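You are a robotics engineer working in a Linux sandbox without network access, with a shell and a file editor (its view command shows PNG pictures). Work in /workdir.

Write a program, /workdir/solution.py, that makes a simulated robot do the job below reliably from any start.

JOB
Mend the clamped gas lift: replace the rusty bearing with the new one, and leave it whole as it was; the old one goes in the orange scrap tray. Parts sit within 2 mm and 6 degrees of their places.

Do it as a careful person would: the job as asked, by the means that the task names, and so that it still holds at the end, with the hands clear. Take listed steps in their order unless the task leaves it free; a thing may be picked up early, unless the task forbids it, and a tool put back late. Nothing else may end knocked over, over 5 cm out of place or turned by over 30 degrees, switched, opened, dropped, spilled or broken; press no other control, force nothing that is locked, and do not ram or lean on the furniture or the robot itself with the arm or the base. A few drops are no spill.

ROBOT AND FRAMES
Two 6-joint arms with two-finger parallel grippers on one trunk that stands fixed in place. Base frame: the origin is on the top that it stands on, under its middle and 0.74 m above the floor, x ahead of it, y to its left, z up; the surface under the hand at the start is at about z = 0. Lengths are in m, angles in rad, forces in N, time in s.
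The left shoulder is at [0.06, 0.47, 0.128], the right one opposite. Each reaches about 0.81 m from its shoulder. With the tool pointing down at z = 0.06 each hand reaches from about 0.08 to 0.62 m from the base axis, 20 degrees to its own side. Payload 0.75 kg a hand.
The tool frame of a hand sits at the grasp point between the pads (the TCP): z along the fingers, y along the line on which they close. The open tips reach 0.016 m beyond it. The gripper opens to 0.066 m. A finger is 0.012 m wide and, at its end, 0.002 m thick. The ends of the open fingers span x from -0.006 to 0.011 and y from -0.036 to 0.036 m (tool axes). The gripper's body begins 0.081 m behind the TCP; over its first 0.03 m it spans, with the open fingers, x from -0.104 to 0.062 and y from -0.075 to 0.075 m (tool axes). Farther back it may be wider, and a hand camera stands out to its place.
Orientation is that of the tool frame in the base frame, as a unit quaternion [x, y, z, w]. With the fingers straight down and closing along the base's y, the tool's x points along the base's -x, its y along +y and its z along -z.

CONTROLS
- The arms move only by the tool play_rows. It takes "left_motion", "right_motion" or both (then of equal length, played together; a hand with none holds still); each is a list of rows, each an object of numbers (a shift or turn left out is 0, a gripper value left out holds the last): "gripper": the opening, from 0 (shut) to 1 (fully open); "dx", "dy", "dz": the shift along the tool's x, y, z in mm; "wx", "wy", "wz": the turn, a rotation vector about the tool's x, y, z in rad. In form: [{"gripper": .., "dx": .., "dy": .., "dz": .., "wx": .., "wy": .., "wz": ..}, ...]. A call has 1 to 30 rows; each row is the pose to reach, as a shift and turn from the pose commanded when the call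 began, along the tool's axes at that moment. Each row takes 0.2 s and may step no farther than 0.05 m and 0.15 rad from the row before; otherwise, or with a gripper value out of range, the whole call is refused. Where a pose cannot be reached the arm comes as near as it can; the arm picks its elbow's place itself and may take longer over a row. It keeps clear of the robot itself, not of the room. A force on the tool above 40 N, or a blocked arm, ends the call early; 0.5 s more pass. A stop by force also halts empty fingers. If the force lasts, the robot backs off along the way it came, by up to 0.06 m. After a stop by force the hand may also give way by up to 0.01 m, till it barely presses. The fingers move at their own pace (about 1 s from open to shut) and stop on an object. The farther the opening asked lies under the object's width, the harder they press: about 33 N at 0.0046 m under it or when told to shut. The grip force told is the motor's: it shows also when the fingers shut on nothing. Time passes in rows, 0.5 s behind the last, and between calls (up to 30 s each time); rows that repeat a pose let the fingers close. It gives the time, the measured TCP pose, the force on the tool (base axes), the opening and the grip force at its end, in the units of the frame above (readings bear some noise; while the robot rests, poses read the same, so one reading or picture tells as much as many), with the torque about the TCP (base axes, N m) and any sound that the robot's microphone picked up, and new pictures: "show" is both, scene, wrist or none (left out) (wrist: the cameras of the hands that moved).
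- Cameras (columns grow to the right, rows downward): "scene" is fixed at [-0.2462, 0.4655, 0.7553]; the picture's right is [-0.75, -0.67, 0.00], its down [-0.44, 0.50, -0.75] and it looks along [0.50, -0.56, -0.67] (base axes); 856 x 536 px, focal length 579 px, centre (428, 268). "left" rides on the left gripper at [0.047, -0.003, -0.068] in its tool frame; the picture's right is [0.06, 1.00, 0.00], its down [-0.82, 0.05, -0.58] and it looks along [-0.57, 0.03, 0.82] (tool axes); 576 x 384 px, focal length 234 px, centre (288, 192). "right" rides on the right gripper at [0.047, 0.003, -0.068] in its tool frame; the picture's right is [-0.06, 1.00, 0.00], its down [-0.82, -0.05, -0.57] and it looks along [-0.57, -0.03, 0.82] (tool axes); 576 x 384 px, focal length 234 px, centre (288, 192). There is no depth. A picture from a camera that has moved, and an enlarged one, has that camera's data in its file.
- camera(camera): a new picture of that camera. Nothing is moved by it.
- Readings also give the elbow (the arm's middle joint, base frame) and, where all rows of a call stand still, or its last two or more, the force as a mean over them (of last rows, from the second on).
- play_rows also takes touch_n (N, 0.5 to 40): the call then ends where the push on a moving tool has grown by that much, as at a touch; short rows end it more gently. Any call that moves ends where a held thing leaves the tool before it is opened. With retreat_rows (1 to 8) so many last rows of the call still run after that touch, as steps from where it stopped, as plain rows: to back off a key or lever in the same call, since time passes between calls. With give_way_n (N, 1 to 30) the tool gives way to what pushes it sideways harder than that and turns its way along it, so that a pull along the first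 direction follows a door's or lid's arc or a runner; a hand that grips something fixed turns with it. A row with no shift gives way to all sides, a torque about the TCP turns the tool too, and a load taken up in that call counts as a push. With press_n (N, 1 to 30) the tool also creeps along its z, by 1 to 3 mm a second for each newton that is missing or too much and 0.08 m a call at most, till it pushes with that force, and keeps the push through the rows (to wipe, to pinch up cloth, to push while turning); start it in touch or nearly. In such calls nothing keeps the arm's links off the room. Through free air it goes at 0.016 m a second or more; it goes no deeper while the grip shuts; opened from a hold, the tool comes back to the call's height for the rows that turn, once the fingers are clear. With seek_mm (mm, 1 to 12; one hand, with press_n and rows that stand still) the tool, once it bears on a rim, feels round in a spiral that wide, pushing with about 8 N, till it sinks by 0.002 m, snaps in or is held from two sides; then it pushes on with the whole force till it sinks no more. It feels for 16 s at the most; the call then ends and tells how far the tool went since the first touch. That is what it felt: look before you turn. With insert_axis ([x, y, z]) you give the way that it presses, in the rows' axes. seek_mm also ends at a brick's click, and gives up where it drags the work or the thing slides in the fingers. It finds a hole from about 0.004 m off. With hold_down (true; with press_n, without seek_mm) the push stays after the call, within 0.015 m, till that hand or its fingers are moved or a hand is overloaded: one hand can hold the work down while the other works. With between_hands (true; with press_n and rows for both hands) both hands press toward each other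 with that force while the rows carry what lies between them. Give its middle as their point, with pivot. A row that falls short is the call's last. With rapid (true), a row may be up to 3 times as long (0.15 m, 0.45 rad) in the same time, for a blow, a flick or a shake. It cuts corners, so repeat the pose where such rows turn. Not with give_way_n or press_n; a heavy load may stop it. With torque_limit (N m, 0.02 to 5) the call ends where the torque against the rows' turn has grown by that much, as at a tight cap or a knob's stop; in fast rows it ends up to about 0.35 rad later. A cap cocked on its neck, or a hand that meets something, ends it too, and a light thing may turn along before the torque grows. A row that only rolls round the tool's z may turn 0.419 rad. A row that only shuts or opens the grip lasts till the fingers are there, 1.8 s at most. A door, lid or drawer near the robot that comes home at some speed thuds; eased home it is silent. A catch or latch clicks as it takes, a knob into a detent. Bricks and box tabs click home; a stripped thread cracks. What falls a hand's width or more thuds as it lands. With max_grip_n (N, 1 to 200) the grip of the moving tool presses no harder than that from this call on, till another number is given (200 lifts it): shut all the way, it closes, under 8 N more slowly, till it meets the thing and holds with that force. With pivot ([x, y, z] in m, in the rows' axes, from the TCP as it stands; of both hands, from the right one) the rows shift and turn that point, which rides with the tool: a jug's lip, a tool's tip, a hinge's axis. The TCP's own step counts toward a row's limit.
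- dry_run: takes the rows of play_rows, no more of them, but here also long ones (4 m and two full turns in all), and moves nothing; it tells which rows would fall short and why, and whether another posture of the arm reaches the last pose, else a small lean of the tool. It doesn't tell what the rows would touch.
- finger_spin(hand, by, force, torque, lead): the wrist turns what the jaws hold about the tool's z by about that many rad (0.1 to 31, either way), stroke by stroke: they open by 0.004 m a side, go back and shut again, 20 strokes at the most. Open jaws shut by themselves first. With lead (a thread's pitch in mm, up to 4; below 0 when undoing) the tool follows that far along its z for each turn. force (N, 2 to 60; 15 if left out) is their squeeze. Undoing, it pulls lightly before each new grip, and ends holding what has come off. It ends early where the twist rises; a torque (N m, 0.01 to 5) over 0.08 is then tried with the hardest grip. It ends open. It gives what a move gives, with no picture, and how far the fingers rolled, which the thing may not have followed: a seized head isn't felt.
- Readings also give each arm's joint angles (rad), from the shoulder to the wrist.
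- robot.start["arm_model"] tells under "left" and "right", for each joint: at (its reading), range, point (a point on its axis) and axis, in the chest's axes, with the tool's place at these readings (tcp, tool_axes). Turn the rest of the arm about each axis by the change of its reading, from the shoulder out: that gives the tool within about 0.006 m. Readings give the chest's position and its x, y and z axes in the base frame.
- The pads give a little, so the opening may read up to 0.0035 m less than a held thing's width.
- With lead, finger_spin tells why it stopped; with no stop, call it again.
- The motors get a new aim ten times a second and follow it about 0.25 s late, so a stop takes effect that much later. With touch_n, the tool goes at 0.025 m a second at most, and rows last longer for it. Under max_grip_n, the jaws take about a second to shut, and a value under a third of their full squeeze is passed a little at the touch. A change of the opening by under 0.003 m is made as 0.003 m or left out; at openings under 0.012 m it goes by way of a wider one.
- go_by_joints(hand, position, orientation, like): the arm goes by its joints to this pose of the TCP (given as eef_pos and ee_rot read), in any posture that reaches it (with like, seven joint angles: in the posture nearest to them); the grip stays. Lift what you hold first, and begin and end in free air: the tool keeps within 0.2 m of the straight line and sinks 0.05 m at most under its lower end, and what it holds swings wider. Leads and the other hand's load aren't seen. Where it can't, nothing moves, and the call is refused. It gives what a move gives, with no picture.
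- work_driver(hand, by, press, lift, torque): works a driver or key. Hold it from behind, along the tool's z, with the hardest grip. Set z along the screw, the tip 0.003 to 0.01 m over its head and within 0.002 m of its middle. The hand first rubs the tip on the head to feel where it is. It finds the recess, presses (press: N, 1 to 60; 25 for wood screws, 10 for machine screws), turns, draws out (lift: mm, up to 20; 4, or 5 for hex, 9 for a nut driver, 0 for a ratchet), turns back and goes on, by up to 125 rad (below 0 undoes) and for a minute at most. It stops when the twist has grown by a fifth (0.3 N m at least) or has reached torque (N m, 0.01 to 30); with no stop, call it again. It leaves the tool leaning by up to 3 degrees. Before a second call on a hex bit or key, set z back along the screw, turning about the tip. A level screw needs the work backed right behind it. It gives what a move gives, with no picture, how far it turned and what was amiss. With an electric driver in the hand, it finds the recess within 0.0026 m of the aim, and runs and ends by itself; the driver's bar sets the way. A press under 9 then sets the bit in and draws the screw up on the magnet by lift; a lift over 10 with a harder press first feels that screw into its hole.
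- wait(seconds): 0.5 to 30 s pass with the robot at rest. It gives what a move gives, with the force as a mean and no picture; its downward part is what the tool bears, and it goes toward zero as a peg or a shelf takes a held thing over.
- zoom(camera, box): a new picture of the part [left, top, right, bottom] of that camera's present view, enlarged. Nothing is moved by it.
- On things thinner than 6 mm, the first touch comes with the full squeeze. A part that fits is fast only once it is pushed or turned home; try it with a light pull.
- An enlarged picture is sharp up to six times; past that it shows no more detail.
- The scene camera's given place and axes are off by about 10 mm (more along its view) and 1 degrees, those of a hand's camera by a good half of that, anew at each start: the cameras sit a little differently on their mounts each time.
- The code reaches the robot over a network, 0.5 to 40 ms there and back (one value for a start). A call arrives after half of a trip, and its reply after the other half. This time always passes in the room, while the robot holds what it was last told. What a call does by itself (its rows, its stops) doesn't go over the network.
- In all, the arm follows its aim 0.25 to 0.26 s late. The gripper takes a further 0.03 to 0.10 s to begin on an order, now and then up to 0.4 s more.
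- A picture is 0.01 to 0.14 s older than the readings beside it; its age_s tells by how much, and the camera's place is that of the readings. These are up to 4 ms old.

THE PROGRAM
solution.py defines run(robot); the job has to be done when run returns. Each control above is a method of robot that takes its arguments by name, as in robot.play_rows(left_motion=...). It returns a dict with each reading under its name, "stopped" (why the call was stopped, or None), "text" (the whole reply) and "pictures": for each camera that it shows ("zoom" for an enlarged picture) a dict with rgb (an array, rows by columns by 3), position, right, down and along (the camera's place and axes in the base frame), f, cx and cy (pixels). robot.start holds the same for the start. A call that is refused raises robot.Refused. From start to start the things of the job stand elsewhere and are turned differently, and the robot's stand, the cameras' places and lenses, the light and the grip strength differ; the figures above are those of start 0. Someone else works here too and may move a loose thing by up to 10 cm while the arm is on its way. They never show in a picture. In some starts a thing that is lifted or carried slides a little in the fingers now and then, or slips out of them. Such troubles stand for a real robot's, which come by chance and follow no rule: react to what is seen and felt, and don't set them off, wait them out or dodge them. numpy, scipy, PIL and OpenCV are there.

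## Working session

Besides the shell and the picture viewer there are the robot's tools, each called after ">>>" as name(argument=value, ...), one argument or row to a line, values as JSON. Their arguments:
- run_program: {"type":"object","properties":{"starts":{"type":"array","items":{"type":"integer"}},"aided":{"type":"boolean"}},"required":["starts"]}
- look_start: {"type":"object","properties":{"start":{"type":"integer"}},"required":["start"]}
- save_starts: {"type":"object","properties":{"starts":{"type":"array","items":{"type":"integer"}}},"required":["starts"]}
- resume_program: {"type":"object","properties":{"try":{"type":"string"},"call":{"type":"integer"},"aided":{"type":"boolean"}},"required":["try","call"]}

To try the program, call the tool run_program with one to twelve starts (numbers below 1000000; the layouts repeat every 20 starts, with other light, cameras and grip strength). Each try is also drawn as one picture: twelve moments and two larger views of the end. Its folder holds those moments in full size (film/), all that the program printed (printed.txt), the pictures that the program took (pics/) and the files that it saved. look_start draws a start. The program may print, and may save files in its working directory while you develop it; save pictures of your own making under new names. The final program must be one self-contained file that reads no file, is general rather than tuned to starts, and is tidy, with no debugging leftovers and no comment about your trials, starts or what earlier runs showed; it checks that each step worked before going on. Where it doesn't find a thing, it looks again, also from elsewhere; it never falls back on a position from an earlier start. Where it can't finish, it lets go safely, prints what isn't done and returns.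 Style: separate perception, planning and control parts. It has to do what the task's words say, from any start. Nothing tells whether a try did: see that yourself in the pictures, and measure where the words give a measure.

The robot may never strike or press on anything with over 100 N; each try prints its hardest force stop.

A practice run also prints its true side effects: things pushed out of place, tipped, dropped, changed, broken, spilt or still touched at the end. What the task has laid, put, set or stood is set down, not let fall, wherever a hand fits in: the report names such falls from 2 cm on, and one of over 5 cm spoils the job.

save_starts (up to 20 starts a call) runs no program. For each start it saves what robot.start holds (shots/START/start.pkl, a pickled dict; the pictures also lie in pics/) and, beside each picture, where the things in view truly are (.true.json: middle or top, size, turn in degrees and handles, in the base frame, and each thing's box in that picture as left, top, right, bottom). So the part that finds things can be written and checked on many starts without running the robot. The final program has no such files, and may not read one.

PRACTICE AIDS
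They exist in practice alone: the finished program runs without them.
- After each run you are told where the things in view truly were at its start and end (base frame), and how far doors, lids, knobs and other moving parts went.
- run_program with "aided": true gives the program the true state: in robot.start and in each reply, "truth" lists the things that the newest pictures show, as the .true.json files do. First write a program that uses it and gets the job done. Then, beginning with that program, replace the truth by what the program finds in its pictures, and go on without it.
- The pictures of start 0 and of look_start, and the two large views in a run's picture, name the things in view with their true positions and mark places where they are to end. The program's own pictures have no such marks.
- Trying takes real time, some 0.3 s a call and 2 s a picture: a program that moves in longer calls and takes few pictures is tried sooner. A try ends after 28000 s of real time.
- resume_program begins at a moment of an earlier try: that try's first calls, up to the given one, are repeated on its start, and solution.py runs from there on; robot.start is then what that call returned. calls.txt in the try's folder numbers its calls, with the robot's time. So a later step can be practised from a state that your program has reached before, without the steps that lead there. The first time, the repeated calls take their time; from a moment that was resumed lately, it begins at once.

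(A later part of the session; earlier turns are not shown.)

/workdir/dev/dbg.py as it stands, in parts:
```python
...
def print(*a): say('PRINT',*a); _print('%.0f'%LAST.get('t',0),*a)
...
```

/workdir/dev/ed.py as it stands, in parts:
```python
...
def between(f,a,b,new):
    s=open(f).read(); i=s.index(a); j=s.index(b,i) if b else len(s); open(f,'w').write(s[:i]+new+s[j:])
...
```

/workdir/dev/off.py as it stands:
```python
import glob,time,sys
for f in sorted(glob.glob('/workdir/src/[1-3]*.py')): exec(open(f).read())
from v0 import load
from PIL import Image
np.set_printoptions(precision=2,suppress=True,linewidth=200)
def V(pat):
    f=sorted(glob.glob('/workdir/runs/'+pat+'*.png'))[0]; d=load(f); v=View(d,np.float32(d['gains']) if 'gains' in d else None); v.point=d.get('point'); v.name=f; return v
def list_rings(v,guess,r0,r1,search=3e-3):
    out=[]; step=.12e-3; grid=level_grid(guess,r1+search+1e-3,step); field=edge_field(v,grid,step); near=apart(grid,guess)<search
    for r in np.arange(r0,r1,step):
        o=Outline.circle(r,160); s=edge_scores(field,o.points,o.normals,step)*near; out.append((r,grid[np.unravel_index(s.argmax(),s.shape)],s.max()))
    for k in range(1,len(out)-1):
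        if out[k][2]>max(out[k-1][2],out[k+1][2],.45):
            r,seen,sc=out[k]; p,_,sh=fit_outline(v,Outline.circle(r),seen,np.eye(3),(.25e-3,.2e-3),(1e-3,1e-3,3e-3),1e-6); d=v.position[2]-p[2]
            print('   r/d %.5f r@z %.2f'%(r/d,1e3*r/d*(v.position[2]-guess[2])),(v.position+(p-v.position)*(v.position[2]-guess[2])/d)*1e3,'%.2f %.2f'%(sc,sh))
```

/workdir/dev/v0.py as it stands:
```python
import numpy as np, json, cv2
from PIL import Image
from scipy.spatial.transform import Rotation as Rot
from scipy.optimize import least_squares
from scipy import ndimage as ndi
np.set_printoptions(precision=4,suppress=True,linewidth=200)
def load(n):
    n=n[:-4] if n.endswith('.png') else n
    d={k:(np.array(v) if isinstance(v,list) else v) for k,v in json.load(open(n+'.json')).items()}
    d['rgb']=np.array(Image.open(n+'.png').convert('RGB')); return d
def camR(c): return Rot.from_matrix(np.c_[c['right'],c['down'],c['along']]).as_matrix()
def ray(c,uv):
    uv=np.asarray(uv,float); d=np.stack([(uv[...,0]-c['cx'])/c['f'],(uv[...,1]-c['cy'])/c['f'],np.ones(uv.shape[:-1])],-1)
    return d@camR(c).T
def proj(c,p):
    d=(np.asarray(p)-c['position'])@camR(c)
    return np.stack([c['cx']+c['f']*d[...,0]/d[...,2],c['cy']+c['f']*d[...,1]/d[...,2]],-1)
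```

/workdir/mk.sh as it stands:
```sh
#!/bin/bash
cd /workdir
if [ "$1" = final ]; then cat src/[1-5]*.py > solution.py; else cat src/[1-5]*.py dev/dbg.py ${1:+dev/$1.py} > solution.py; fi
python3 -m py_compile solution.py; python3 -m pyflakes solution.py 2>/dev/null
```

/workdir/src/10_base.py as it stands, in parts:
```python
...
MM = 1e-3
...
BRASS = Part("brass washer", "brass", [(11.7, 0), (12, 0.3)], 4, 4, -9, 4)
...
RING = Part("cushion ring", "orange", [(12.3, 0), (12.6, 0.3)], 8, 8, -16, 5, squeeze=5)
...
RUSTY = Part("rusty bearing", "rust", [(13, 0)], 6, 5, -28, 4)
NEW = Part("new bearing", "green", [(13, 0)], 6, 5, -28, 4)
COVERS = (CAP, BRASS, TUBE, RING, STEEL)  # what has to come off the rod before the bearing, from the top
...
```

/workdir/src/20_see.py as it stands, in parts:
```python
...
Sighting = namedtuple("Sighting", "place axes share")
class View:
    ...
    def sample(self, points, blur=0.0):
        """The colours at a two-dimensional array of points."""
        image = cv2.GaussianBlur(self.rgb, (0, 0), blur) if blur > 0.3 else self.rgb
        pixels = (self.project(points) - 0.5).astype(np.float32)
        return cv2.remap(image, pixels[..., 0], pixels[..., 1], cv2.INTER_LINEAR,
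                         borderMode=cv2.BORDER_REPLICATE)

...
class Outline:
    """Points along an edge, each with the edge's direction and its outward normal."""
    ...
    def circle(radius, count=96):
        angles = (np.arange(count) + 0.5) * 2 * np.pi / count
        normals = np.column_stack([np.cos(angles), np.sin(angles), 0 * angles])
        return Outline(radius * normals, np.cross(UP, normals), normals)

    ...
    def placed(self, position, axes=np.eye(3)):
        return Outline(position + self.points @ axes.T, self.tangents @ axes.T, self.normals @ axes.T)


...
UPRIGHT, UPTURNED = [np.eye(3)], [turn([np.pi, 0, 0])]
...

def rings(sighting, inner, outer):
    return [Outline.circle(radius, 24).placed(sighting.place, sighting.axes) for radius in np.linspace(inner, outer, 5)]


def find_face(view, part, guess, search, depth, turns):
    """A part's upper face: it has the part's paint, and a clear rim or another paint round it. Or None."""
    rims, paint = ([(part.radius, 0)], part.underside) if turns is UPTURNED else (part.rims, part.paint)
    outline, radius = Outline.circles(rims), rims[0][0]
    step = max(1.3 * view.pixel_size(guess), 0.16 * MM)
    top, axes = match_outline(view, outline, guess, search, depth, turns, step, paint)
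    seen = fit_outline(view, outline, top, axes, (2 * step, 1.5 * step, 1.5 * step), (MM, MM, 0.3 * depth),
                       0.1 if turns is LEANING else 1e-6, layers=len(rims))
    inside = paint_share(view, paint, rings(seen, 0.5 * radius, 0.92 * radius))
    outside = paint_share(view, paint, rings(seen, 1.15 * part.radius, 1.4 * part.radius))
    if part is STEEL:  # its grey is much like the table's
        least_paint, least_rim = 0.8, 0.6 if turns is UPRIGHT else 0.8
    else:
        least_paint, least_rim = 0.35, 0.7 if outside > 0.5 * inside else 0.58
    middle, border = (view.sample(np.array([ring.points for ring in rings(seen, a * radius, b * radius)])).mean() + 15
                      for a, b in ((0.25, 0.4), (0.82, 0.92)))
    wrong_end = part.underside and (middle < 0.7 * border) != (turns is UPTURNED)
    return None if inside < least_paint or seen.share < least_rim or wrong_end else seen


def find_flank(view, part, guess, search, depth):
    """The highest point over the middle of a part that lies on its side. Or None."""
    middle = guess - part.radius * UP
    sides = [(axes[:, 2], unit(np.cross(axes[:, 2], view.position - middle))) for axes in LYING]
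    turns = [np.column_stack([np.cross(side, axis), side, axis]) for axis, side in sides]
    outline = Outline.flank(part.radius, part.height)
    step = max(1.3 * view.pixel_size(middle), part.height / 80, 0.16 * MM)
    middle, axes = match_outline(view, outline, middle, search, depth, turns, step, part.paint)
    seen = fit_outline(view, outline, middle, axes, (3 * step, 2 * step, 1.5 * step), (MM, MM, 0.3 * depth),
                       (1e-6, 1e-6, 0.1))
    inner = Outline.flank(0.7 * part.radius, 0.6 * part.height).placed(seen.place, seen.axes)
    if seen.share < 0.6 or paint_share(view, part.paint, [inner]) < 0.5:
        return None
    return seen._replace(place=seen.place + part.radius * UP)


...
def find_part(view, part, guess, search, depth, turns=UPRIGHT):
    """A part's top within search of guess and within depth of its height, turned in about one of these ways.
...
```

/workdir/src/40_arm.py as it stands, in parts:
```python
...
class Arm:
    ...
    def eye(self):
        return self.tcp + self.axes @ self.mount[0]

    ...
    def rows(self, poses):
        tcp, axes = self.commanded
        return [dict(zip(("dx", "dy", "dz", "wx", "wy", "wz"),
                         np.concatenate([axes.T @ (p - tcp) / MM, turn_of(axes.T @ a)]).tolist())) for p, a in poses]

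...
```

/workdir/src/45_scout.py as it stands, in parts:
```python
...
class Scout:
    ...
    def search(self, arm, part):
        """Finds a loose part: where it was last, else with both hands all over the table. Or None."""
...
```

>>> run_program(
  starts=[3,17,18,13],
  aided=true,
)

```text
start 3: the program ran to its end; ended at 2227 s after 1575 calls; force stops 0; side effects: none; picture: runs/034_start3/film.png
truly, at the start (base frame, m): new bearing middle [0.287, -0.206, 0.015], turned -99.0 degrees; outer tube middle [0.3, 0.0, 0.133], turned -90.0 degrees; brass washer middle [0.3, 0.0, 0.196], turned -90.0 degrees; retaining cap middle [0.3, 0.0, 0.207], turned -90.0 degrees; orange scrap tray top [0.316, 0.17, 0.004], turned -65.0 degrees; orange scrap tray middle [0.316, 0.17, 0.014], turned -65.0 degrees
truly, at the end (base frame, m): rubber bumper middle [0.3, 0.0, 0.135], turned -90.0 degrees; thrust washer middle [0.3, 0.0, 0.171], turned -92.0 degrees; new bearing middle [0.287, -0.206, 0.015], turned -99.0 degrees; thrust washer middle [0.493, -0.424, 0.009], turned -130.0 degrees; cushion ring middle [0.411, -0.487, 0.004], turned -141.0 degrees; outer tube middle [0.013, -0.172, 0.061], turned -58.0 degrees; brass washer middle [0.411, -0.433, 0.002], turned -149.0 degrees; retaining cap middle [0.449, -0.464, 0.008], turned -155.0 degrees; rusty bearing middle [0.49, -0.424, 0.004], turned -153.0 degrees; orange scrap tray top [0.316, 0.17, 0.004], turned -65.0 degrees; orange scrap tray middle [0.316, 0.17, 0.014], turned -65.0 degrees
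231 Trying to take off the cushion ring: it has slipped out of the fingers
447 Trying to put the rusty bearing into the tray: it isn't where it should be
509 Trying to put the rusty bearing into the tray: it isn't where it should be
940 Trying to put the rusty bearing into the tray: the fingers missed it
1191 Trying to put the rusty bearing into the tray: the fingers missed it
1440 Trying to put the rusty bearing into the tray: the fingers missed it
1715 Trying to put the rusty bearing into the tray: the fingers missed it
1948 Trying to put the rusty bearing into the tray: the fingers missed it
2217 Trying to put the rusty bearing into the tray: the fingers missed it
2227 Stopped: 8 attempts have failed. Not done: put the rusty bearing into the tray, put on the new bearing, put on the thrust washer, put on the cushion ring, put on the outer tube, put on the brass washer, put on the retaining cap, withdraw the hands.
2227 END cpu 1188

start 17: the program ran to its end; ended at 2522 s after 1791 calls; force stops 0; side effects: none; picture: runs/034_start17/film.png
truly, at the start (base frame, m): new bearing middle [0.283, -0.203, 0.01], turned -98.0 degrees; outer tube middle [0.3, 0.0, 0.133], turned -90.0 degrees; brass washer middle [0.3, 0.0, 0.196], turned -90.0 degrees; retaining cap middle [0.3, 0.0, 0.207], turned -90.0 degrees; orange scrap tray top [0.164, 0.195, 0.004], turned -86.0 degrees; orange scrap tray middle [0.164, 0.195, 0.014], turned -86.0 degrees
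truly, at the end (base frame, m): rubber bumper middle [0.3, 0.0, 0.135], turned -90.0 degrees; thrust washer middle [0.3, 0.0, 0.171], turned -96.0 degrees; new bearing middle [0.283, -0.203, 0.01], turned -98.0 degrees; thrust washer middle [0.488, -0.512, 0.009], turned 172.0 degrees; cushion ring middle [0.33, -0.47, 0.004], turned 171.0 degrees; outer tube middle [0.007, -0.16, 0.061], turned -60.0 degrees; brass washer middle [0.408, -0.441, 0.002], turned -154.0 degrees; retaining cap middle [0.447, -0.472, 0.008], turned -155.0 degrees; rusty bearing middle [0.485, -0.509, 0.004], turned -164.0 degrees; orange scrap tray top [0.164, 0.193, 0.004], turned -86.0 degrees; leaflet middle [0.451, 0.111, 0.133], turned -92.0 degrees; orange scrap tray middle [0.164, 0.193, 0.014], turned -86.0 degrees
243 Trying to take off the cushion ring: the washer clings to it
465 Trying to put the rusty bearing into the tray: it isn't where it should be
896 Trying to put the rusty bearing into the tray: the fingers missed it
1173 Trying to put the rusty bearing into the tray: the fingers missed it
1492 Trying to put the rusty bearing into the tray: the fingers missed it
1834 Trying to put the rusty bearing into the tray: the fingers missed it
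2142 Trying to put the rusty bearing into the tray: the fingers missed it
2384 Trying to put the rusty bearing into the tray: it isn't where it should be
2514 Trying to put the rusty bearing into the tray: something is in the way
2522 Stopped: 8 attempts have failed. Not done: put the rusty bearing into the tray, put on the new bearing, put on the thrust washer, put on the cushion ring, put on the outer tube, put on the brass washer, put on the retaining cap, withdraw the hands.
2522 END cpu 1432

start 18: the program ran to its end; ended at 1252 s after 853 calls; force stops 0; side effects: gl worn was dropped, not set down; picture: runs/034_start18/film.png
truly, at the start (base frame, m): new bearing middle [0.255, -0.181, 0.01], turned -82.0 degrees; outer tube middle [0.3, 0.0, 0.133], turned -90.0 degrees; brass washer middle [0.3, 0.0, 0.196], turned -90.0 degrees; retaining cap middle [0.3, 0.0, 0.207], turned -90.0 degrees; orange scrap tray top [0.176, 0.133, 0.004], turned -81.0 degrees
truly, at the end (base frame, m): rubber bumper middle [0.3, 0.0, 0.135], turned -103.0 degrees; thrust washer middle [0.3, 0.0, 0.171], turned -106.0 degrees; new bearing middle [0.255, -0.181, 0.01], turned -82.0 degrees; thrust washer middle [0.498, -0.504, 0.002], turned -158.0 degrees; cushion ring middle [0.408, -0.443, 0.004], turned -137.0 degrees; outer tube middle [0.007, -0.174, 0.061], turned -58.0 degrees; brass washer middle [0.419, -0.515, 0.002], turned -148.0 degrees; retaining cap middle [0.449, -0.474, 0.008], turned -155.0 degrees; rusty bearing middle [0.35, 0.009, 0.012], turned -114.0 degrees; orange scrap tray top [0.176, 0.133, 0.004], turned -81.0 degrees
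127 Trying to take off the brass washer: it has slipped out of the fingers
374 Trying to put the rusty bearing into the tray: it has slipped out of the fingers
417 Trying to put the rusty bearing into the tray: it has slipped out of the fingers
474 Trying to put the rusty bearing into the tray: the hand doesn't get to its place
760 Trying to put the rusty bearing into the tray: something is in the way
900 Trying to put the rusty bearing into the tray: the hand doesn't get to its place
957 Trying to put the rusty bearing into the tray: the fingers missed it
1104 Trying to put the rusty bearing into the tray: something is in the way
1244 Trying to put the rusty bearing into the tray: the hand doesn't get to its place
1252 Stopped: 8 attempts have failed. Not done: put the rusty bearing into the tray, put on the new bearing, put on the thrust washer, put on the cushion ring, put on the outer tube, put on the brass washer, put on the retaining cap, withdraw the hands.
1252 END cpu 555

start 13: the program ran to its end; ended at 2631 s after 1693 calls; force stops 0; side effects: none; picture: runs/034_start13/film.png
truly, at the start (base frame, m): new bearing middle [0.283, -0.2, 0.01], turned -83.0 degrees; outer tube middle [0.3, 0.0, 0.133], turned -90.0 degrees; brass washer middle [0.3, 0.0, 0.196], turned -90.0 degrees; retaining cap middle [0.3, 0.0, 0.207], turned -90.0 degrees; orange scrap tray top [0.29, 0.212, 0.004], turned -113.0 degrees; orange scrap tray middle [0.29, 0.212, 0.014], turned -113.0 degrees; leaflet middle [0.529, 0.119, 0.133], turned -87.0 degrees
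truly, at the end (base frame, m): outer tube middle [0.3, 0.001, 0.133], turned -96.0 degrees; brass washer middle [0.3, 0.0, 0.196], turned -78.0 degrees; retaining cap middle [0.3, 0.0, 0.207], turned -111.0 degrees; rusty bearing middle [0.289, 0.2, 0.008], turned -42.0 degrees; orange scrap tray top [0.291, 0.209, 0.004], turned -113.0 degrees; orange scrap tray middle [0.291, 0.209, 0.014], turned -113.0 degrees; leaflet middle [0.529, 0.119, 0.133], turned -87.0 degrees
445 Trying to put the rusty bearing into the tray: it isn't where it should be
800 Trying to put the rusty bearing into the tray: it isn't where it should be
1256 Trying to put the rusty bearing into the tray: it isn't on the table
1602 Trying to put the rusty bearing into the tray: it has slipped out of the fingers
1798 Trying to put the rusty bearing into the tray: it has slipped out of the fingers
1970 Trying to put on the new bearing: it has slipped out of the fingers
2068 Trying to put on the thrust washer: it has slipped out of the fingers
2190 Trying to put on the cushion ring: it has slipped out of the fingers
2230 Trying to put on the cushion ring: the fingers missed it
2254 Trying to put on the cushion ring: something is in the way
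2288 Trying to put on the cushion ring: something is in the way
2493 Trying to put on the brass washer: it has slipped out of the fingers
2631 The lift is mended, and the rusty bearing lies in the tray.
2631 END cpu 880
```

```bash
cd /workdir; grep -v "      T \|pic \|find_part.*None\|LOCATE\|spot_part" runs/034_start3/log.txt | awk '$1>440 && $1<945' | sed 's/  */ /g' | cut -c1-190 | grep -v "^ [0-9.]* #[0-9]* LOOK_OVER\|locate ->" | tail -32
```

```text
 796.0 #564 find_part rusty bearing [298.3 115.3 7.7] 0.005 0.025 -> <[297.3 112.2 14.4] tilt 23.0 sh 0.60>
 812.2 #572 find_part rusty bearing [368.1 142.7 7.7] 0.005 0.025 -> <[369.9 141.3 15.5] tilt 23.6 sh 0.59>
 812.2 #578 find_part rusty bearing [328.4 223.5 7.7] 0.005 0.025 -> <[327.8 216.9 30.6] tilt 25.0 sh 0.58>
 812.2 #583 look_over -> <[297.3 112.2 14.4] tilt 23.0 sh 0.60>
 843.9 #596 find_part rusty bearing [316.4 116.3 7.7] 0.005 0.025 -> <[325. 93.7 29.8] tilt 0.0 sh 0.62>
 843.9 #598 find_part rusty bearing [315.1 116.3 7.7] 0.005 0.025 -> <[314.1 117.3 2.1] tilt 21.3 sh 0.61>
 843.9 #599 look_over -> <[325. 93.7 29.8] tilt 0.0 sh 0.62>
 858.5 #606 find_part rusty bearing [274.4 205.8 7.7] 0.005 0.025 -> <[272.4 207. 8.6] tilt 21.9 sh 0.60>
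 858.5 #607 find_part rusty bearing [276.6 197.2 27.7] 0.008 0.015 -> <[275.1 204.1 26.8] tilt 90.0 sh 0.61>
 871.0 #619 find_part rusty bearing [276.6 197.1 27.7] 0.008 0.015 -> <[276.2 201.5 34.7] tilt 90.0 sh 0.63>
 871.0 #621 look_over -> <[276.2 201.5 34.7] tilt 90.0 sh 0.63>
 907.0 #638 find_part rusty bearing [ 406.7 -486.3 7.7] 0.005 0.025 -> <[ 399.9 -487.2 -5.5] tilt 0.0 sh 0.99>
 907.0 #638 look_over -> <[ 399.9 -487.2 -5.5] tilt 0.0 sh 0.99>
 909.6 #641 find_part rusty bearing [ 408.1 -496.7 7.7] 0.005 0.025 -> <[ 407.8 -496.1 -4.4] tilt 0.0 sh 1.00>
 909.6 #641 look_over -> <[ 407.8 -496.1 -4.4] tilt 0.0 sh 1.00>
 909.6 #641 search -> <[ 407.8 -496.1 -4.4] tilt 0.0 sh 1.00>
 909.6 #641 PICK_UP left rusty bearing <[ 407.8 -496.1 -4.4] tilt 0.0 sh 1.00>
 909.6 #641 best_stance left [ 407.8 -496.1 -8.4] 0.035 [ -0. -0. 1000.] -> inf None
 909.6 #642 best_stance right [ 407.8 -496.1 -8.4] 0.035 [ -0. -0. 1000.] -> 0.237 az81/30
 917.2 #645 find_part rusty bearing [ 407.8 -496.1 -4.4] 0.030 0.020 -> <[ 408.1 -502.2 -2.7] tilt 0.0 sh 1.00>
 917.2 #645 HOVER right rusty bearing [ 408.1 -502.2 -2.7] az81/30 0.008
 918.7 #646 settle 1 [[1.6 -6.3 -44.2] [0.5 -0.7 -1.0 F-1]] bias [-0.4 0.3 0.9]
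 918.7 #647 find_part rusty bearing [ 408.1 -502.2 -2.7] 0.008 0.008 -> <[ 409.1 -501.6 -1.8] tilt 0.0 sh 0.93>
 918.7 #647 hover -> <[ 409.1 -501.6 -1.8] tilt 0.0 sh 0.93>
 926.9 #652 sink True [[-2.6 0.4 -0.6 F-1] [2.2 -1.3 0.0 F-2] [-1.6 0.4 -1.3 F1] [0.1 -0.0 -1.2 F0] [-1.4 0.0 -2.0 F0]] off [ 1.4 -0. 2. ] at [ 410.4 -502.6 -1.8] F [-0.4, 0.2, 0.0]
 935.9 #660 settle 8 [[-1.4 0.0 -4.0] [-0.3 0.4 -2.2 F1] [-1.9 0.9 -2.1 F2] [-1.8 0.9 -2.1 F2] [-2.0 1.1 -2.0 F7] [-1.9 1.2 -2.0 F8] [-1.9 1.2 -1.9 F9] [-1.9 1.2 -1.9 F10] [-1.8 1.1 -1.9 F12
 937.4 #661 grip 19.9 32.4 at [ 406.3 -502.3 -4.3]
 939.8 #663 PRINT Trying to put the rusty bearing into the tray: the fingers missed it
 939.8 #663 RECOVER rusty bearing
 939.8 #663 SCRAP rusty bearing
 939.8 #663 FETCH left rusty bearing
 939.8 #663 SEARCH left rusty bearing
```

```bash
cd /workdir; grep -v "pic \|find_part.*None\|LOCATE\|spot_part\|T leaflet\|T orange\|T rubber\|T thrust\|T new" runs/034_start18/log.txt | awk '$1>370 && $1<1000' | sed 's/  */ /g' | cut -c1-230 | grep  "best_stance\|PRINT\|settle\|sink\|grip\|T rusty\|search ->\|!!\|hover ->" | head -48
```

```text
 371.4 #240 T rusty bearing [0.3, 0.0, 0.177] tilt 1
 371.4 #240 grip 23.8 32.8 at [298. -2.4 170.8]
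 373.1 #241 !! play_rows {'stopped': 'stopped in row 5 (right hand): the held thing left the tool; the commanded pose is now the measured one'}
 373.9 #242 PRINT Trying to put the rusty bearing into the tray: it has slipped out of the fingers
 391.6 #250 settle 1 [[-0.0 -1.5 -56.2] [0.6 -1.3 1.5 F-0]] bias [ 0.2 -0.5 0.6]
 391.6 #251 hover -> <[300.8 4. 177.4] tilt 0.0 sh 0.94>
 398.6 #256 sink True [[0.2 0.9 1.4 F1] [0.7 0.3 1.0 F0] [-0.1 -0.7 -0.8 F-2] [-0.3 -0.6 1.9 F-3] [-0.9 -0.3 0.8 F-2]] off [ 0.9 0.3 -0.8] at [301.5 5.3 174.5] F [-2.6, 1.3, -2.0]
 402.0 #259 settle 3 [[-0.9 -0.3 -1.2] [-1.4 0.2 -1.7 F2] [-1.2 0.5 -1.8 F2] [-0.1 0.3 0.1 F0]] bias [-1. -0.3 -0.9]
 403.6 #260 grip 24.6 33.3 at [300.5 4.8 173.1]
 406.3 #261 T rusty bearing [0.3, 0.0, 0.204] tilt 1
 406.3 #262 check_grip left -> [ 3.7 -0.1 -2.7]
 408.4 #264 T rusty bearing [0.302, -0.001, 0.219] tilt 1
 408.4 #265 check_grip left -> [ 3.8 -0.1 -2.8]
 410.1 #266 T rusty bearing [0.301, 0.0, 0.249] tilt 1
 411.4 #267 T rusty bearing [0.34, -0.005, 0.227] tilt 1
 413.7 #268 !! play_rows {'heard': 'thud'}
 413.7 #268 T rusty bearing [0.352, 0.006, 0.012] tilt 90
 417.1 #270 PRINT Trying to put the rusty bearing into the tray: it has slipped out of the fingers
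 424.2 #289 search -> <[349.2 10.3 23.4] tilt 90.0 sh 0.85>
 424.2 #290 best_stance left [349.2 10.3 5.2] 0.035 [998. 63.7 0. ] -> 3.357 az-98/30
 424.2 #291 best_stance right [349.2 10.3 5.2] 0.035 [998. 63.7 0. ] -> 6.263 az79/40
 447.7 #295 settle 1 [[0.3 -2.0 -43.4] [0.2 -1.0 -1.1 F-0]] bias [ 0.1 -0.3 -0.4]
 447.7 #296 hover -> <[354.6 10.6 25.7] tilt 90.0 sh 0.70>
 462.8 #303 sink True [[0.7 0.2 0.4 F-1] [0.5 0.6 -0.4 F-1] [-0.6 0.3 0.7 F-1] [-0.7 0.1 -0.1 F-0] [-1.6 -0.5 -1.0 F-1] [-2.2 -1.1 -3.6 F0] [-4.9 0.6 -2.3 F0]] off [ 4.9 -0.6 2.3] at [359.6 11. 11.9] F [0.8, 0.1, 0.3]
 473.5 #311 settle 8 [[-4.9 0.6 -4.3] [-4.8 -2.8 -0.4 F-2] [-5.1 -2.3 -0.5 F-0] [-5.4 -1.5 0.1 F1] [-5.4 -1.7 0.4 F-0] [-5.4 -1.7 0.4 F1] [-5.5 -1.8 0.4 F2] [-5.0 -2.6 -0.0 F-3] [-5.0 -2.4 -0.1 F-2]] bias [-12. -7.9 -0.3]
 473.5 #311 PRINT Trying to put the rusty bearing into the tray: the hand doesn't get to its place
 713.8 #492 search -> <[350.4 6.6 19.9] tilt 90.0 sh 0.78>
 713.8 #493 best_stance left [350.4 6.6 1.7] 0.035 [995.6 94.2 0. ] -> 3.891 az-83/40
 713.8 #494 best_stance right [350.4 6.6 1.7] 0.035 [995.6 94.2 0. ] -> 5.896 az79/40
 749.4 #499 settle 1 [[4.1 4.4 -39.3] [-0.5 -0.5 -0.7 F-1]] bias [-0.2 -0.2 -0.2]
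 749.4 #500 hover -> <[355.2 11.9 25. ] tilt 90.0 sh 0.65>
 759.9 #504 sink False [[0.2 0.8 -0.5 F-0] [0.2 0.1 1.2 F-0] [-1.1 -0.1 -2.4 F0] [-2.5 1.0 -6.1 F2]] off [ 2.5 -1. 19.3] at [357.5 11.9 28.1] F [-0.8, -0.7, 2.3]
 759.9 #504 PRINT Trying to put the rusty bearing into the tray: something is in the way
 847.6 #578 search -> <[349.9 10. 24.4] tilt 90.0 sh 0.76>
 847.6 #579 best_stance left [349.9 10. 6.2] 0.035 [998. 63.5 0. ] -> 3.857 az-98/30
 847.6 #580 best_stance right [349.9 10. 6.2] 0.035 [998. 63.5 0. ] -> 6.058 az79/40
 874.2 #585 settle 2 [[-0.3 -1.3 -46.7] [0.3 1.3 -4.0 F-1] [0.2 1.3 -1.2 F-0]] bias [ 0.2 0.9 -2.7]
 874.2 #586 hover -> <[354.7 10.5 25.4] tilt 90.0 sh 0.74>
 889.0 #593 sink True [[0.7 0.2 1.8 F-0] [0.5 -0.2 0.4 F-1] [-0.6 -1.6 2.7 F-2] [-1.1 1.2 0.5 F-1] [-1.9 -0.1 -1.0 F-0] [-4.0 -2.5 0.5 F-0] [-4.5 -3.3 0.4 F-1]] off [ 4.5 3.3 -0.4] at [359.3 14.8 8.8] F [-1.9, 3.2, -1.1]
 899.6 #601 settle 8 [[-4.5 -3.3 -1.6] [-4.5 -2.2 -0.9 F1] [-5.0 -1.9 -0.4 F2] [-5.4 -1.3 0.1 F4] [-5.2 -1.4 0.2 F-1] [-5.2 -1.5 0.2 F1] [-5.3 -1.5 0.1 F-1] [-5.4 -1.6 0.1 F1] [-5.3 -1.6 0.1 F-2]] bias [-12. -5. -2.9]
 899.6 #601 PRINT Trying to put the rusty bearing into the tray: the hand doesn't get to its place
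 903.0 #615 search -> <[350.5 10.5 23.5] tilt 90.0 sh 0.78>
 903.0 #616 best_stance left [350.5 10.5 5.3] 0.035 [998.3 58.1 -0. ] -> 3.948 az-113/30
 903.0 #617 best_stance right [350.5 10.5 5.3] 0.035 [998.3 58.1 -0. ] -> 6.153 az79/40
 928.6 #621 settle 1 [[3.2 -3.0 -45.9] [1.2 -0.9 -2.6 F-2]] bias [ 0.4 -0.3 -1.3]
 928.6 #622 hover -> <[355. 9.8 25.9] tilt 90.0 sh 0.76>
 944.0 #630 sink True [[-0.8 1.6 -0.9 F-0] [-0.8 0.9 1.1 F-3] [-1.5 -0.1 1.7 F-2] [0.9 -1.4 2.5 F-2] [0.7 -0.7 1.9 F-3] [-0.0 -0.1 1.3 F-1] [-1.0 0.4 -0.4 F-2] [-1.5 -0.2 0.1 F-2]] off [ 1.5 0.2 -0.1] at [356.9 10.9 9.6] F [-0.2, 
 953.1 #638 settle 8 [[-1.5 -0.2 -1.9] [-1.7 0.5 -1.1 F-1] [-2.3 -0.6 0.3 F-0] [-2.3 -0.4 0.0 F-0] [-2.4 -0.4 0.2 F-1] [-2.2 -0.9 0.2 F-1] [-2.0 -1.8 -0.3 F-0] [-2.1 -1.6 -0.2 F-0] [-2.1 -1.3 -0.3 F-1]] bias [-8.6 -2.5 -1.7]
```

```bash
cd /workdir/dev; cat > t_balls.py <<'E'
exec(open('/workdir/dev/off.py').read())
import re,random,collections
parts={p.name:p for p in (RING,RUSTY,NEW,BRASS)}; rows=collections.defaultdict(list)
for f in sorted(glob.glob('/workdir/runs/02[5-9]_start*/log.txt')+glob.glob('/workdir/runs/03[0-4]_start*/log.txt')):
    run=f.split('/')[3]; pic=None; T={}
    for l in open(f):
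        p=re.search(r' pic (\d+)',l)
        if p: pic=int(p[1])
        m=re.search(r'find_part ([a-z ]+) \[.*-> <\[(.*?)\] tilt (\S+) sh (\S+)>',l)
        if m and m[1] in parts and float(m[3])<1 and float(m[4])>.75: rows[m[1]].append((run,pic,np.array(m[2].split(),float)*MM,float(m[4])))
random.seed(0)
for name,rs in rows.items():
    random.shuffle(rs); out=[]
    for run,pic,p,sh in rs[:260]:
        v=V(f'{run}/{pic:03d}'); s=Sighting(p,np.eye(3),sh); R=parts[name].radius
        b=v.sample(np.array([Outline.circle(k*R,48).placed(p).points for k in (.6,.68,.76)])).mean((0,2))
        h=np.abs(np.fft.rfft(b))/(b.sum()+15*48)*2; out.append((round(float(h[8]),3),int(h[3:].argmax()+3),run,pic,round(v.position[2]-p[2],2),sh))
    out.sort(); print(name,len(out),np.percentile([o[0] for o in out],[0,2,10,50,90,98,100]).round(3),collections.Counter(o[1] for o in out).most_common(2))
    print('   ',out[:7] if 'bearing' in name else out[-3:])
E
python3 t_balls.py 2>&1 | sed 's/np.float64//g'
```

```text
brass washer 260 [0.   0.   0.   0.   0.01 0.01 0.02] [(3, 171), (4, 42)]
    [(0.016, 3, '026_start44', 87, (0.09), 0.79), (0.018, 3, '026_start33', 121, (0.09), 0.79), (0.021, 3, '026_start33', 120, (0.09), 0.78)]
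cushion ring 260 [0.   0.   0.   0.01 0.01 0.01 0.04] [(3, 139), (4, 72)]
    [(0.014, 5, '028_start0', 47, (0.12), 1.0), (0.015, 5, '026_start37', 38, (0.1), 1.0), (0.037, 5, '034_start13', 751, (0.14), 0.78)]
rusty bearing 218 [0.   0.   0.   0.2  0.27 0.29 0.32] [(8, 164), (3, 36)]
    [(0.0, 3, '034_start17', 476, (0.1), 1.0), (0.0, 24, '034_start17', 310, (0.35), 1.0), (0.001, 3, '034_start17', 474, (0.35), 1.0), (0.001, 3, '034_start17', 666, (0.35), 1.0), (0.001, 3, '034_start17', 877, (0.14), 1.0), (0.001, 3, '034_start17', 1051, (0.14), 1.0), (0.001, 3, '034_start17', 1052, (0.1), 0.96)]
new bearing 160 [0.03 0.06 0.1  0.16 0.27 0.31 0.34] [(8, 116), (7, 16)]
    [(0.033, 9, '031_start13', 171, (0.34), 1.0), (0.051, 16, '031_start13', 172, (0.15), 1.0), (0.055, 16, '031_start13', 173, (0.1), 1.0), (0.062, 9, '026_start45', 57, (0.11), 0.78), (0.07, 14, '034_start13', 704, (0.33), 1.0), (0.072, 7, '026_start33', 87, (0.09), 0.86), (0.073, 17, '031_start13', 151, (0.12), 1.0)]
```

```bash
cd /workdir/dev; sed -i 's/round(float(h\[8\]),3)/round(float(h[6:11].max()),3)/; s/03\[0-4\]_start/03[0-2]_start/; s/(RING,RUSTY,NEW,BRASS)/(RING,RUSTY)/; s/rs\[:260\]/rs[:500]/; s/float(m\[4\])>.75/float(m[4])>.55/' t_balls.py; python3 t_balls.py 2>&1 | sed 's/np.float64//g'
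```

```text
cushion ring 264 [0.   0.   0.   0.01 0.02 0.02 0.02] [(3, 152), (4, 70)]
    [(0.018, 4, '026_start33', 39, (0.11), 0.97), (0.018, 4, '026_start45', 82, (0.1), 0.76), (0.018, 4, '032_start3', 43, (0.1), 0.89)]
rusty bearing 143 [0.05 0.09 0.11 0.22 0.27 0.29 0.31] [(8, 125), (3, 18)]
    [(0.054, 3, '025_start6', 47, (0.11), 0.99), (0.059, 3, '026_start36', 62, (0.11), 0.98), (0.062, 3, '026_start23', 62, (0.1), 0.81), (0.093, 3, '026_start45', 44, (0.12), 0.99), (0.094, 3, '026_start44', 45, (0.12), 0.93), (0.096, 3, '025_start11', 45, (0.11), 0.94), (0.103, 3, '032_start18', 42, (0.11), 0.95)]
```

```bash
cd /workdir; python3 - <<'E'
import sys; sys.path.insert(0,'/workdir/dev'); from ed import *
sub(S,'''def rings(sighting, inner, outer):
    return [Outline.circle(radius, 24).placed(sighting.place, sighting.axes) for radius in np.linspace(inner, outer, 5)]
''','''def rings(face, inner, outer):
    return [Outline.circle(radius, 48).placed(face.place, face.axes) for radius in np.linspace(inner, outer, 5)]


def shades(view, face, inner, outer):
    """The brightness round a face, between two radii."""
    return view.sample(np.array([ring.points for ring in rings(face, inner, outer)])).mean((0, 2)) + 15


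def is_mistaken(view, part, face, turns):
    """Whether a face is the wrong end of a part, or that of the other part of much the same size and colour.

    An open end is dark in its middle; the rusty bearing has a row of balls, and the cushion ring has none."""
    radius = part.radius if turns is UPTURNED else part.rims[0, 0]
    if part.underside:
        middle, border = (shades(view, face, a * radius, b * radius).mean() for a, b in ((0.25, 0.4), (0.82, 0.92)))
        return (middle < 0.7 * border) != (turns is UPTURNED)
    waves = np.abs(np.fft.rfft(shades(view, face, 0.6 * radius, 0.76 * radius)))
    ripple = 2 * waves[6:11].max() / waves[0]
    return ripple < 0.03 if part is RUSTY else ripple > 0.09 and part is RING
''')
between(S,'    middle, border = (view.sample(np.array([ring.points for ring in rings(seen','def find_flank','''    return None if inside < least_paint or seen.share < least_rim or is_mistaken(view, part, seen, turns) else seen


''')
E
./mk.sh; cat > dev/t5.py <<'E'
exec(open('/workdir/dev/off.py').read())
import re,random,collections
parts={p.name:p for p in COVERS+(RUSTY,NEW)}; rows=collections.defaultdict(list)
for f in sorted(glob.glob('/workdir/runs/03[0-4]_start*/log.txt')):
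    run=f.split('/')[3]; pic=None
    for l in open(f):
        p=re.search(r' pic (\d+)',l)
        if p: pic=int(p[1])
        m=re.search(r'find_part ([a-z ]+) \[(.*?)\] (\S+) (\S+) .*-> <\[(.*?)\] tilt (\S+) sh (\S+)>',l)
        if m and float(m[6])<1 and float(m[7])>.75: rows[m[1]].append((run,pic,np.array(m[2].split(),float)*MM,float(m[3]),float(m[4])))
random.seed(0)
for name,rs in rows.items():
    random.shuffle(rs); bad=[]
    for run,pic,g,s,d in rs[:70]:
        if find_part(V(f'{run}/{pic:03d}'),parts[name],g,s,d) is None: bad.append((run,pic,(g*1e3).round().tolist()))
    print(name,len(rs[:70]),len(bad),bad[:5])
E
cd dev; python3 t5.py
```

```text
outer tube 70 0 []
retaining cap 70 0 []
brass washer 70 0 []
cushion ring 70 0 []
thrust washer 70 0 []
rusty bearing 70 19 [('034_start3', 929, [407.0, -497.0, 8.0]), ('034_start3', 642, [405.0, -496.0, -5.0]), ('034_start17', 877, [404.0, -502.0, -10.0]), ('034_start3', 503, [409.0, -501.0, -4.0]), ('034_start3', 356, [408.0, -496.0, -4.0])]
new bearing 70 0 []
```

>>> run_program(
  starts=[62,63,64,75,67,69,71,72,76,78,79,60],
  aided=true,
)

```text
start 62: the program ran to its end; ended at 900 s after 672 calls; force stops 0; side effects: none; picture: runs/035_start62/film.png
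truly, at the start (base frame, m): new bearing middle [0.205, -0.21, 0.022], turned -90.0 degrees; outer tube middle [0.25, -0.05, 0.133], turned -90.0 degrees; brass washer middle [0.25, -0.05, 0.196], turned -90.0 degrees; retaining cap middle [0.25, -0.05, 0.207], turned -90.0 degrees; orange scrap tray top [0.203, 0.181, 0.004], turned -62.0 degrees; leaflet middle [0.477, -0.002, 0.133], turned -98.0 degrees
truly, at the end (base frame, m): outer tube middle [0.25, -0.05, 0.133], turned -97.0 degrees; brass washer middle [0.25, -0.05, 0.196], turned -74.0 degrees; retaining cap middle [0.25, -0.05, 0.207], turned -96.0 degrees; rusty bearing middle [0.204, 0.172, 0.008], turned -90.0 degrees; orange scrap tray top [0.205, 0.175, 0.004], turned -62.0 degrees; orange scrap tray middle [0.205, 0.175, 0.014], turned -62.0 degrees
635 Trying to put on the outer tube: it isn't where it should be
900 The lift is mended, and the rusty bearing lies in the tray.
900 END cpu 99

start 63: the program ran to its end; ended at 863 s after 549 calls; force stops 0; side effects: none; picture: runs/035_start63/film.png
truly, at the start (base frame, m): new bearing middle [0.287, -0.206, 0.015], turned -99.0 degrees; outer tube middle [0.3, 0.0, 0.133], turned -90.0 degrees; brass washer middle [0.3, 0.0, 0.196], turned -90.0 degrees; retaining cap middle [0.3, 0.0, 0.207], turned -90.0 degrees; orange scrap tray top [0.316, 0.17, 0.004], turned -65.0 degrees; leaflet middle [0.562, -0.053, 0.133], turned -91.0 degrees
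truly, at the end (base frame, m): outer tube middle [0.3, 0.001, 0.133], turned -94.0 degrees; brass washer middle [0.3, 0.0, 0.196], turned -95.0 degrees; retaining cap middle [0.3, 0.0, 0.207], turned -95.0 degrees; rusty bearing middle [0.323, 0.166, 0.008], turned -64.0 degrees; orange scrap tray top [0.318, 0.167, 0.004], turned -65.0 degrees; orange scrap tray middle [0.318, 0.167, 0.014], turned -65.0 degrees
236 Trying to take off the cushion ring: it has slipped out of the fingers
444 Trying to put on the new bearing: the fingers missed it
863 The lift is mended, and the rusty bearing lies in the tray.
863 END cpu 43

start 64: the program ran to its end; ended at 830 s after 587 calls; force stops 0; side effects: none; picture: runs/035_start64/film.png
truly, at the start (base frame, m): new bearing middle [0.255, -0.21, 0.022], turned -90.0 degrees; outer tube middle [0.3, -0.05, 0.133], turned -90.0 degrees; brass washer middle [0.3, -0.05, 0.196], turned -90.0 degrees; retaining cap middle [0.3, -0.05, 0.207], turned -90.0 degrees; orange scrap tray top [0.184, 0.046, 0.004], turned -64.0 degrees; leaflet middle [0.571, 0.02, 0.133], turned -80.0 degrees; orange scrap tray middle [0.184, 0.046, 0.014], turned -64.0 degrees
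truly, at the end (base frame, m): outer tube middle [0.3, -0.05, 0.133], turned -107.0 degrees; brass washer middle [0.3, -0.05, 0.196], turned -92.0 degrees; retaining cap middle [0.3, -0.05, 0.207], turned -98.0 degrees; rusty bearing middle [0.182, 0.038, 0.008], turned -95.0 degrees; orange scrap tray top [0.185, 0.044, 0.004], turned -64.0 degrees
578 Trying to put on the outer tube: it isn't where it should be
830 The lift is mended, and the rusty bearing lies in the tray.
830 END cpu 80

start 75: the program ran to its end; ended at 763 s after 515 calls; force stops 0; side effects: none; picture: runs/035_start75/film.png
truly, at the start (base frame, m): new bearing middle [0.255, -0.26, 0.022], turned -90.0 degrees; outer tube middle [0.3, -0.1, 0.133], turned -90.0 degrees; brass washer middle [0.3, -0.1, 0.196], turned -90.0 degrees; retaining cap middle [0.3, -0.1, 0.207], turned -90.0 degrees; orange scrap tray top [0.213, 0.058, 0.004], turned -79.0 degrees; leaflet middle [0.523, -0.142, 0.133], turned -108.0 degrees
truly, at the end (base frame, m): outer tube middle [0.301, -0.1, 0.133], turned -97.0 degrees; brass washer middle [0.3, -0.1, 0.196], turned -86.0 degrees; retaining cap middle [0.3, -0.1, 0.207], turned -72.0 degrees; rusty bearing middle [0.219, 0.054, 0.008], turned -87.0 degrees; orange scrap tray top [0.214, 0.055, 0.004], turned -79.0 degrees; leaflet middle [0.523, -0.142, 0.133], turned -108.0 degrees
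548 Trying to put on the outer tube: it isn't where it should be
763 The lift is mended, and the rusty bearing lies in the tray.
763 END cpu 26

start 67: the program ran to its end; ended at 835 s after 552 calls; force stops 0; side effects: none; picture: runs/035_start67/film.png
truly, at the start (base frame, m): new bearing middle [0.229, -0.306, 0.01], turned -103.0 degrees; outer tube middle [0.25, -0.1, 0.133], turned -90.0 degrees; brass washer middle [0.25, -0.1, 0.196], turned -90.0 degrees; retaining cap middle [0.25, -0.1, 0.207], turned -90.0 degrees; orange scrap tray top [0.203, 0.033, 0.004], turned -97.0 degrees
truly, at the end (base frame, m): outer tube middle [0.25, -0.1, 0.133], turned -97.0 degrees; brass washer middle [0.25, -0.1, 0.196], turned -100.0 degrees; retaining cap middle [0.25, -0.1, 0.207], turned -97.0 degrees; rusty bearing middle [0.203, 0.027, 0.008], turned -94.0 degrees; orange scrap tray top [0.204, 0.031, 0.004], turned -97.0 degrees
228 Trying to take off the cushion ring: the washer clings to it
407 Trying to put on the new bearing: it isn't where it should be
835 The lift is mended, and the rusty bearing lies in the tray.
835 END cpu 37

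start 69: the program ran to its end; ended at 749 s after 499 calls; force stops 0; side effects: none; picture: runs/035_start69/film.png
truly, at the start (base frame, m): new bearing middle [0.207, -0.285, 0.01], turned -85.0 degrees; outer tube middle [0.25, -0.1, 0.133], turned -90.0 degrees; brass washer middle [0.25, -0.1, 0.196], turned -90.0 degrees; retaining cap middle [0.25, -0.1, 0.207], turned -90.0 degrees; orange scrap tray top [0.202, 0.073, 0.004], turned -118.0 degrees; leaflet middle [0.427, -0.147, 0.133], turned -88.0 degrees
truly, at the end (base frame, m): outer tube middle [0.25, -0.1, 0.133], turned -92.0 degrees; brass washer middle [0.25, -0.1, 0.196], turned -118.0 degrees; retaining cap middle [0.25, -0.1, 0.207], turned -98.0 degrees; rusty bearing middle [0.205, 0.068, 0.008], turned -89.0 degrees; orange scrap tray top [0.203, 0.07, 0.004], turned -118.0 degrees; leaflet middle [0.427, -0.147, 0.133], turned -88.0 degrees
620 Trying to put on the brass washer: it isn't where it should be
749 The lift is mended, and the rusty bearing lies in the tray.
749 END cpu 26

start 71: the program ran to its end; ended at 771 s after 520 calls; force stops 0; side effects: none; picture: runs/035_start71/film.png
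truly, at the start (base frame, m): new bearing middle [0.284, -0.3, 0.01], turned -84.0 degrees; outer tube middle [0.3, -0.1, 0.133], turned -90.0 degrees; brass washer middle [0.3, -0.1, 0.196], turned -90.0 degrees; retaining cap middle [0.3, -0.1, 0.207], turned -90.0 degrees; orange scrap tray top [0.158, 0.138, 0.004], turned -105.0 degrees; leaflet middle [0.546, -0.022, 0.133], turned -90.0 degrees
truly, at the end (base frame, m): outer tube middle [0.301, -0.1, 0.133], turned -88.0 degrees; brass washer middle [0.3, -0.1, 0.196], turned -81.0 degrees; retaining cap middle [0.3, -0.1, 0.207], turned -101.0 degrees; rusty bearing middle [0.159, 0.132, 0.008], turned -97.0 degrees; orange scrap tray top [0.158, 0.135, 0.004], turned -104.0 degrees
306 Trying to put the rusty bearing into the tray: something is in the way
637 Trying to put on the brass washer: it isn't where it should be
771 The lift is mended, and the rusty bearing lies in the tray.
771 END cpu 27

start 72: the program ran to its end; ended at 801 s after 531 calls; force stops 0; side effects: none; picture: runs/035_start72/film.png
truly, at the start (base frame, m): new bearing middle [0.256, -0.184, 0.01], turned -95.0 degrees; outer tube middle [0.3, 0.0, 0.133], turned -90.0 degrees; brass washer middle [0.3, 0.0, 0.196], turned -90.0 degrees; retaining cap middle [0.3, 0.0, 0.207], turned -90.0 degrees; orange scrap tray top [0.215, 0.164, 0.004], turned -57.0 degrees; orange scrap tray middle [0.215, 0.164, 0.014], turned -57.0 degrees
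truly, at the end (base frame, m): outer tube middle [0.3, 0.001, 0.133], turned -99.0 degrees; brass washer middle [0.3, 0.0, 0.196], turned -76.0 degrees; retaining cap middle [0.3, 0.0, 0.207], turned -102.0 degrees; rusty bearing middle [0.215, 0.159, 0.008], turned -83.0 degrees; orange scrap tray top [0.217, 0.161, 0.004], turned -57.0 degrees; orange scrap tray middle [0.217, 0.161, 0.014], turned -57.0 degrees
227 Trying to take off the cushion ring: the washer clings to it
300 Trying to take off the thrust washer: it has slipped out of the fingers
801 The lift is mended, and the rusty bearing lies in the tray.
801 END cpu 27

start 76: the program ran to its end; ended at 768 s after 507 calls; force stops 0; side effects: none; picture: runs/035_start76/film.png
truly, at the start (base frame, m): new bearing middle [0.27, -0.227, 0.01], turned -72.0 degrees; outer tube middle [0.3, -0.05, 0.133], turned -90.0 degrees; brass washer middle [0.3, -0.05, 0.196], turned -90.0 degrees; retaining cap middle [0.3, -0.05, 0.207], turned -90.0 degrees; orange scrap tray top [0.224, 0.063, 0.004], turned -115.0 degrees
truly, at the end (base frame, m): outer tube middle [0.3, -0.049, 0.133], turned -97.0 degrees; brass washer middle [0.3, -0.05, 0.196], turned -92.0 degrees; retaining cap middle [0.3, -0.05, 0.207], turned -95.0 degrees; rusty bearing middle [0.225, 0.06, 0.008], turned -90.0 degrees; orange scrap tray top [0.225, 0.06, 0.004], turned -115.0 degrees
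768 The lift is mended, and the rusty bearing lies in the tray.
768 END cpu 32

start 78: the program ran to its end; ended at 616 s after 403 calls; force stops 0; side effects: none; picture: runs/035_start78/film.png
truly, at the start (base frame, m): new bearing middle [0.255, -0.181, 0.01], turned -82.0 degrees; outer tube middle [0.3, 0.0, 0.133], turned -90.0 degrees; brass washer middle [0.3, 0.0, 0.196], turned -90.0 degrees; retaining cap middle [0.3, 0.0, 0.207], turned -90.0 degrees; orange scrap tray top [0.176, 0.133, 0.004], turned -81.0 degrees
truly, at the end (base frame, m): new bearing middle [0.255, -0.181, 0.01], turned -82.0 degrees; outer tube middle [0.3, 0.0, 0.133], turned -91.0 degrees; brass washer middle [0.525, -0.233, 0.011], turned 64.0 degrees; retaining cap middle [0.458, -0.474, 0.008], turned -166.0 degrees; orange scrap tray top [0.176, 0.133, 0.004], turned -81.0 degrees
142 Trying to take off the brass washer: it has slipped out of the fingers
316 Trying to take off the brass washer: it isn't on the table
491 Trying to take off the brass washer: it isn't on the table
616 Stopped: the brass washer can't be found. Not done: take off the brass washer, take off the outer tube, take off the cushion ring, take off the thrust washer, put the rusty bearing into the tray, put on the new bearing, put on the thrust washer, put on the cushion ring, put on the outer tube, put on the brass washer, put on the retaining cap, withdraw the hands.
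616 END cpu 42

start 79: the program ran to its end; ended at 830 s after 550 calls; force stops 0; side effects: none; picture: runs/035_start79/film.png
truly, at the start (base frame, m): new bearing middle [0.285, -0.207, 0.01], turned -99.0 degrees; outer tube middle [0.3, 0.0, 0.133], turned -90.0 degrees; brass washer middle [0.3, 0.0, 0.196], turned -90.0 degrees; retaining cap middle [0.3, 0.0, 0.207], turned -90.0 degrees; orange scrap tray top [0.302, 0.194, 0.004], turned -64.0 degrees; orange scrap tray middle [0.302, 0.194, 0.014], turned -64.0 degrees
truly, at the end (base frame, m): outer tube middle [0.3, 0.001, 0.133], turned -97.0 degrees; brass washer middle [0.3, 0.0, 0.196], turned -96.0 degrees; retaining cap middle [0.3, 0.0, 0.207], turned -98.0 degrees; rusty bearing middle [0.304, 0.189, 0.008], turned -79.0 degrees; orange scrap tray top [0.305, 0.191, 0.004], turned -64.0 degrees; orange scrap tray middle [0.305, 0.191, 0.014], turned -64.0 degrees
830 The lift is mended, and the rusty bearing lies in the tray.
830 END cpu 50

start 60: the program ran to its end; ended at 817 s after 525 calls; force stops 0; side effects: none; picture: runs/035_start60/film.png
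truly, at the start (base frame, m): new bearing middle [0.23, -0.131, 0.01], turned -106.0 degrees; outer tube middle [0.25, 0.05, 0.133], turned -90.0 degrees; brass washer middle [0.25, 0.05, 0.196], turned -90.0 degrees; retaining cap middle [0.25, 0.05, 0.207], turned -90.0 degrees; orange scrap tray top [0.119, 0.151, 0.004], turned -100.0 degrees; orange scrap tray middle [0.119, 0.151, 0.014], turned -100.0 degrees; leaflet middle [0.475, -0.024, 0.133], turned -74.0 degrees
truly, at the end (base frame, m): outer tube middle [0.25, 0.051, 0.133], turned -90.0 degrees; brass washer middle [0.25, 0.05, 0.196], turned -113.0 degrees; retaining cap middle [0.25, 0.05, 0.207], turned -90.0 degrees; rusty bearing middle [0.114, 0.145, 0.008], turned -103.0 degrees; orange scrap tray top [0.119, 0.149, 0.004], turned -100.0 degrees
333 Trying to put the rusty bearing into the tray: it has slipped out of the fingers
817 The lift is mended, and the rusty bearing lies in the tray.
817 END cpu 33
```

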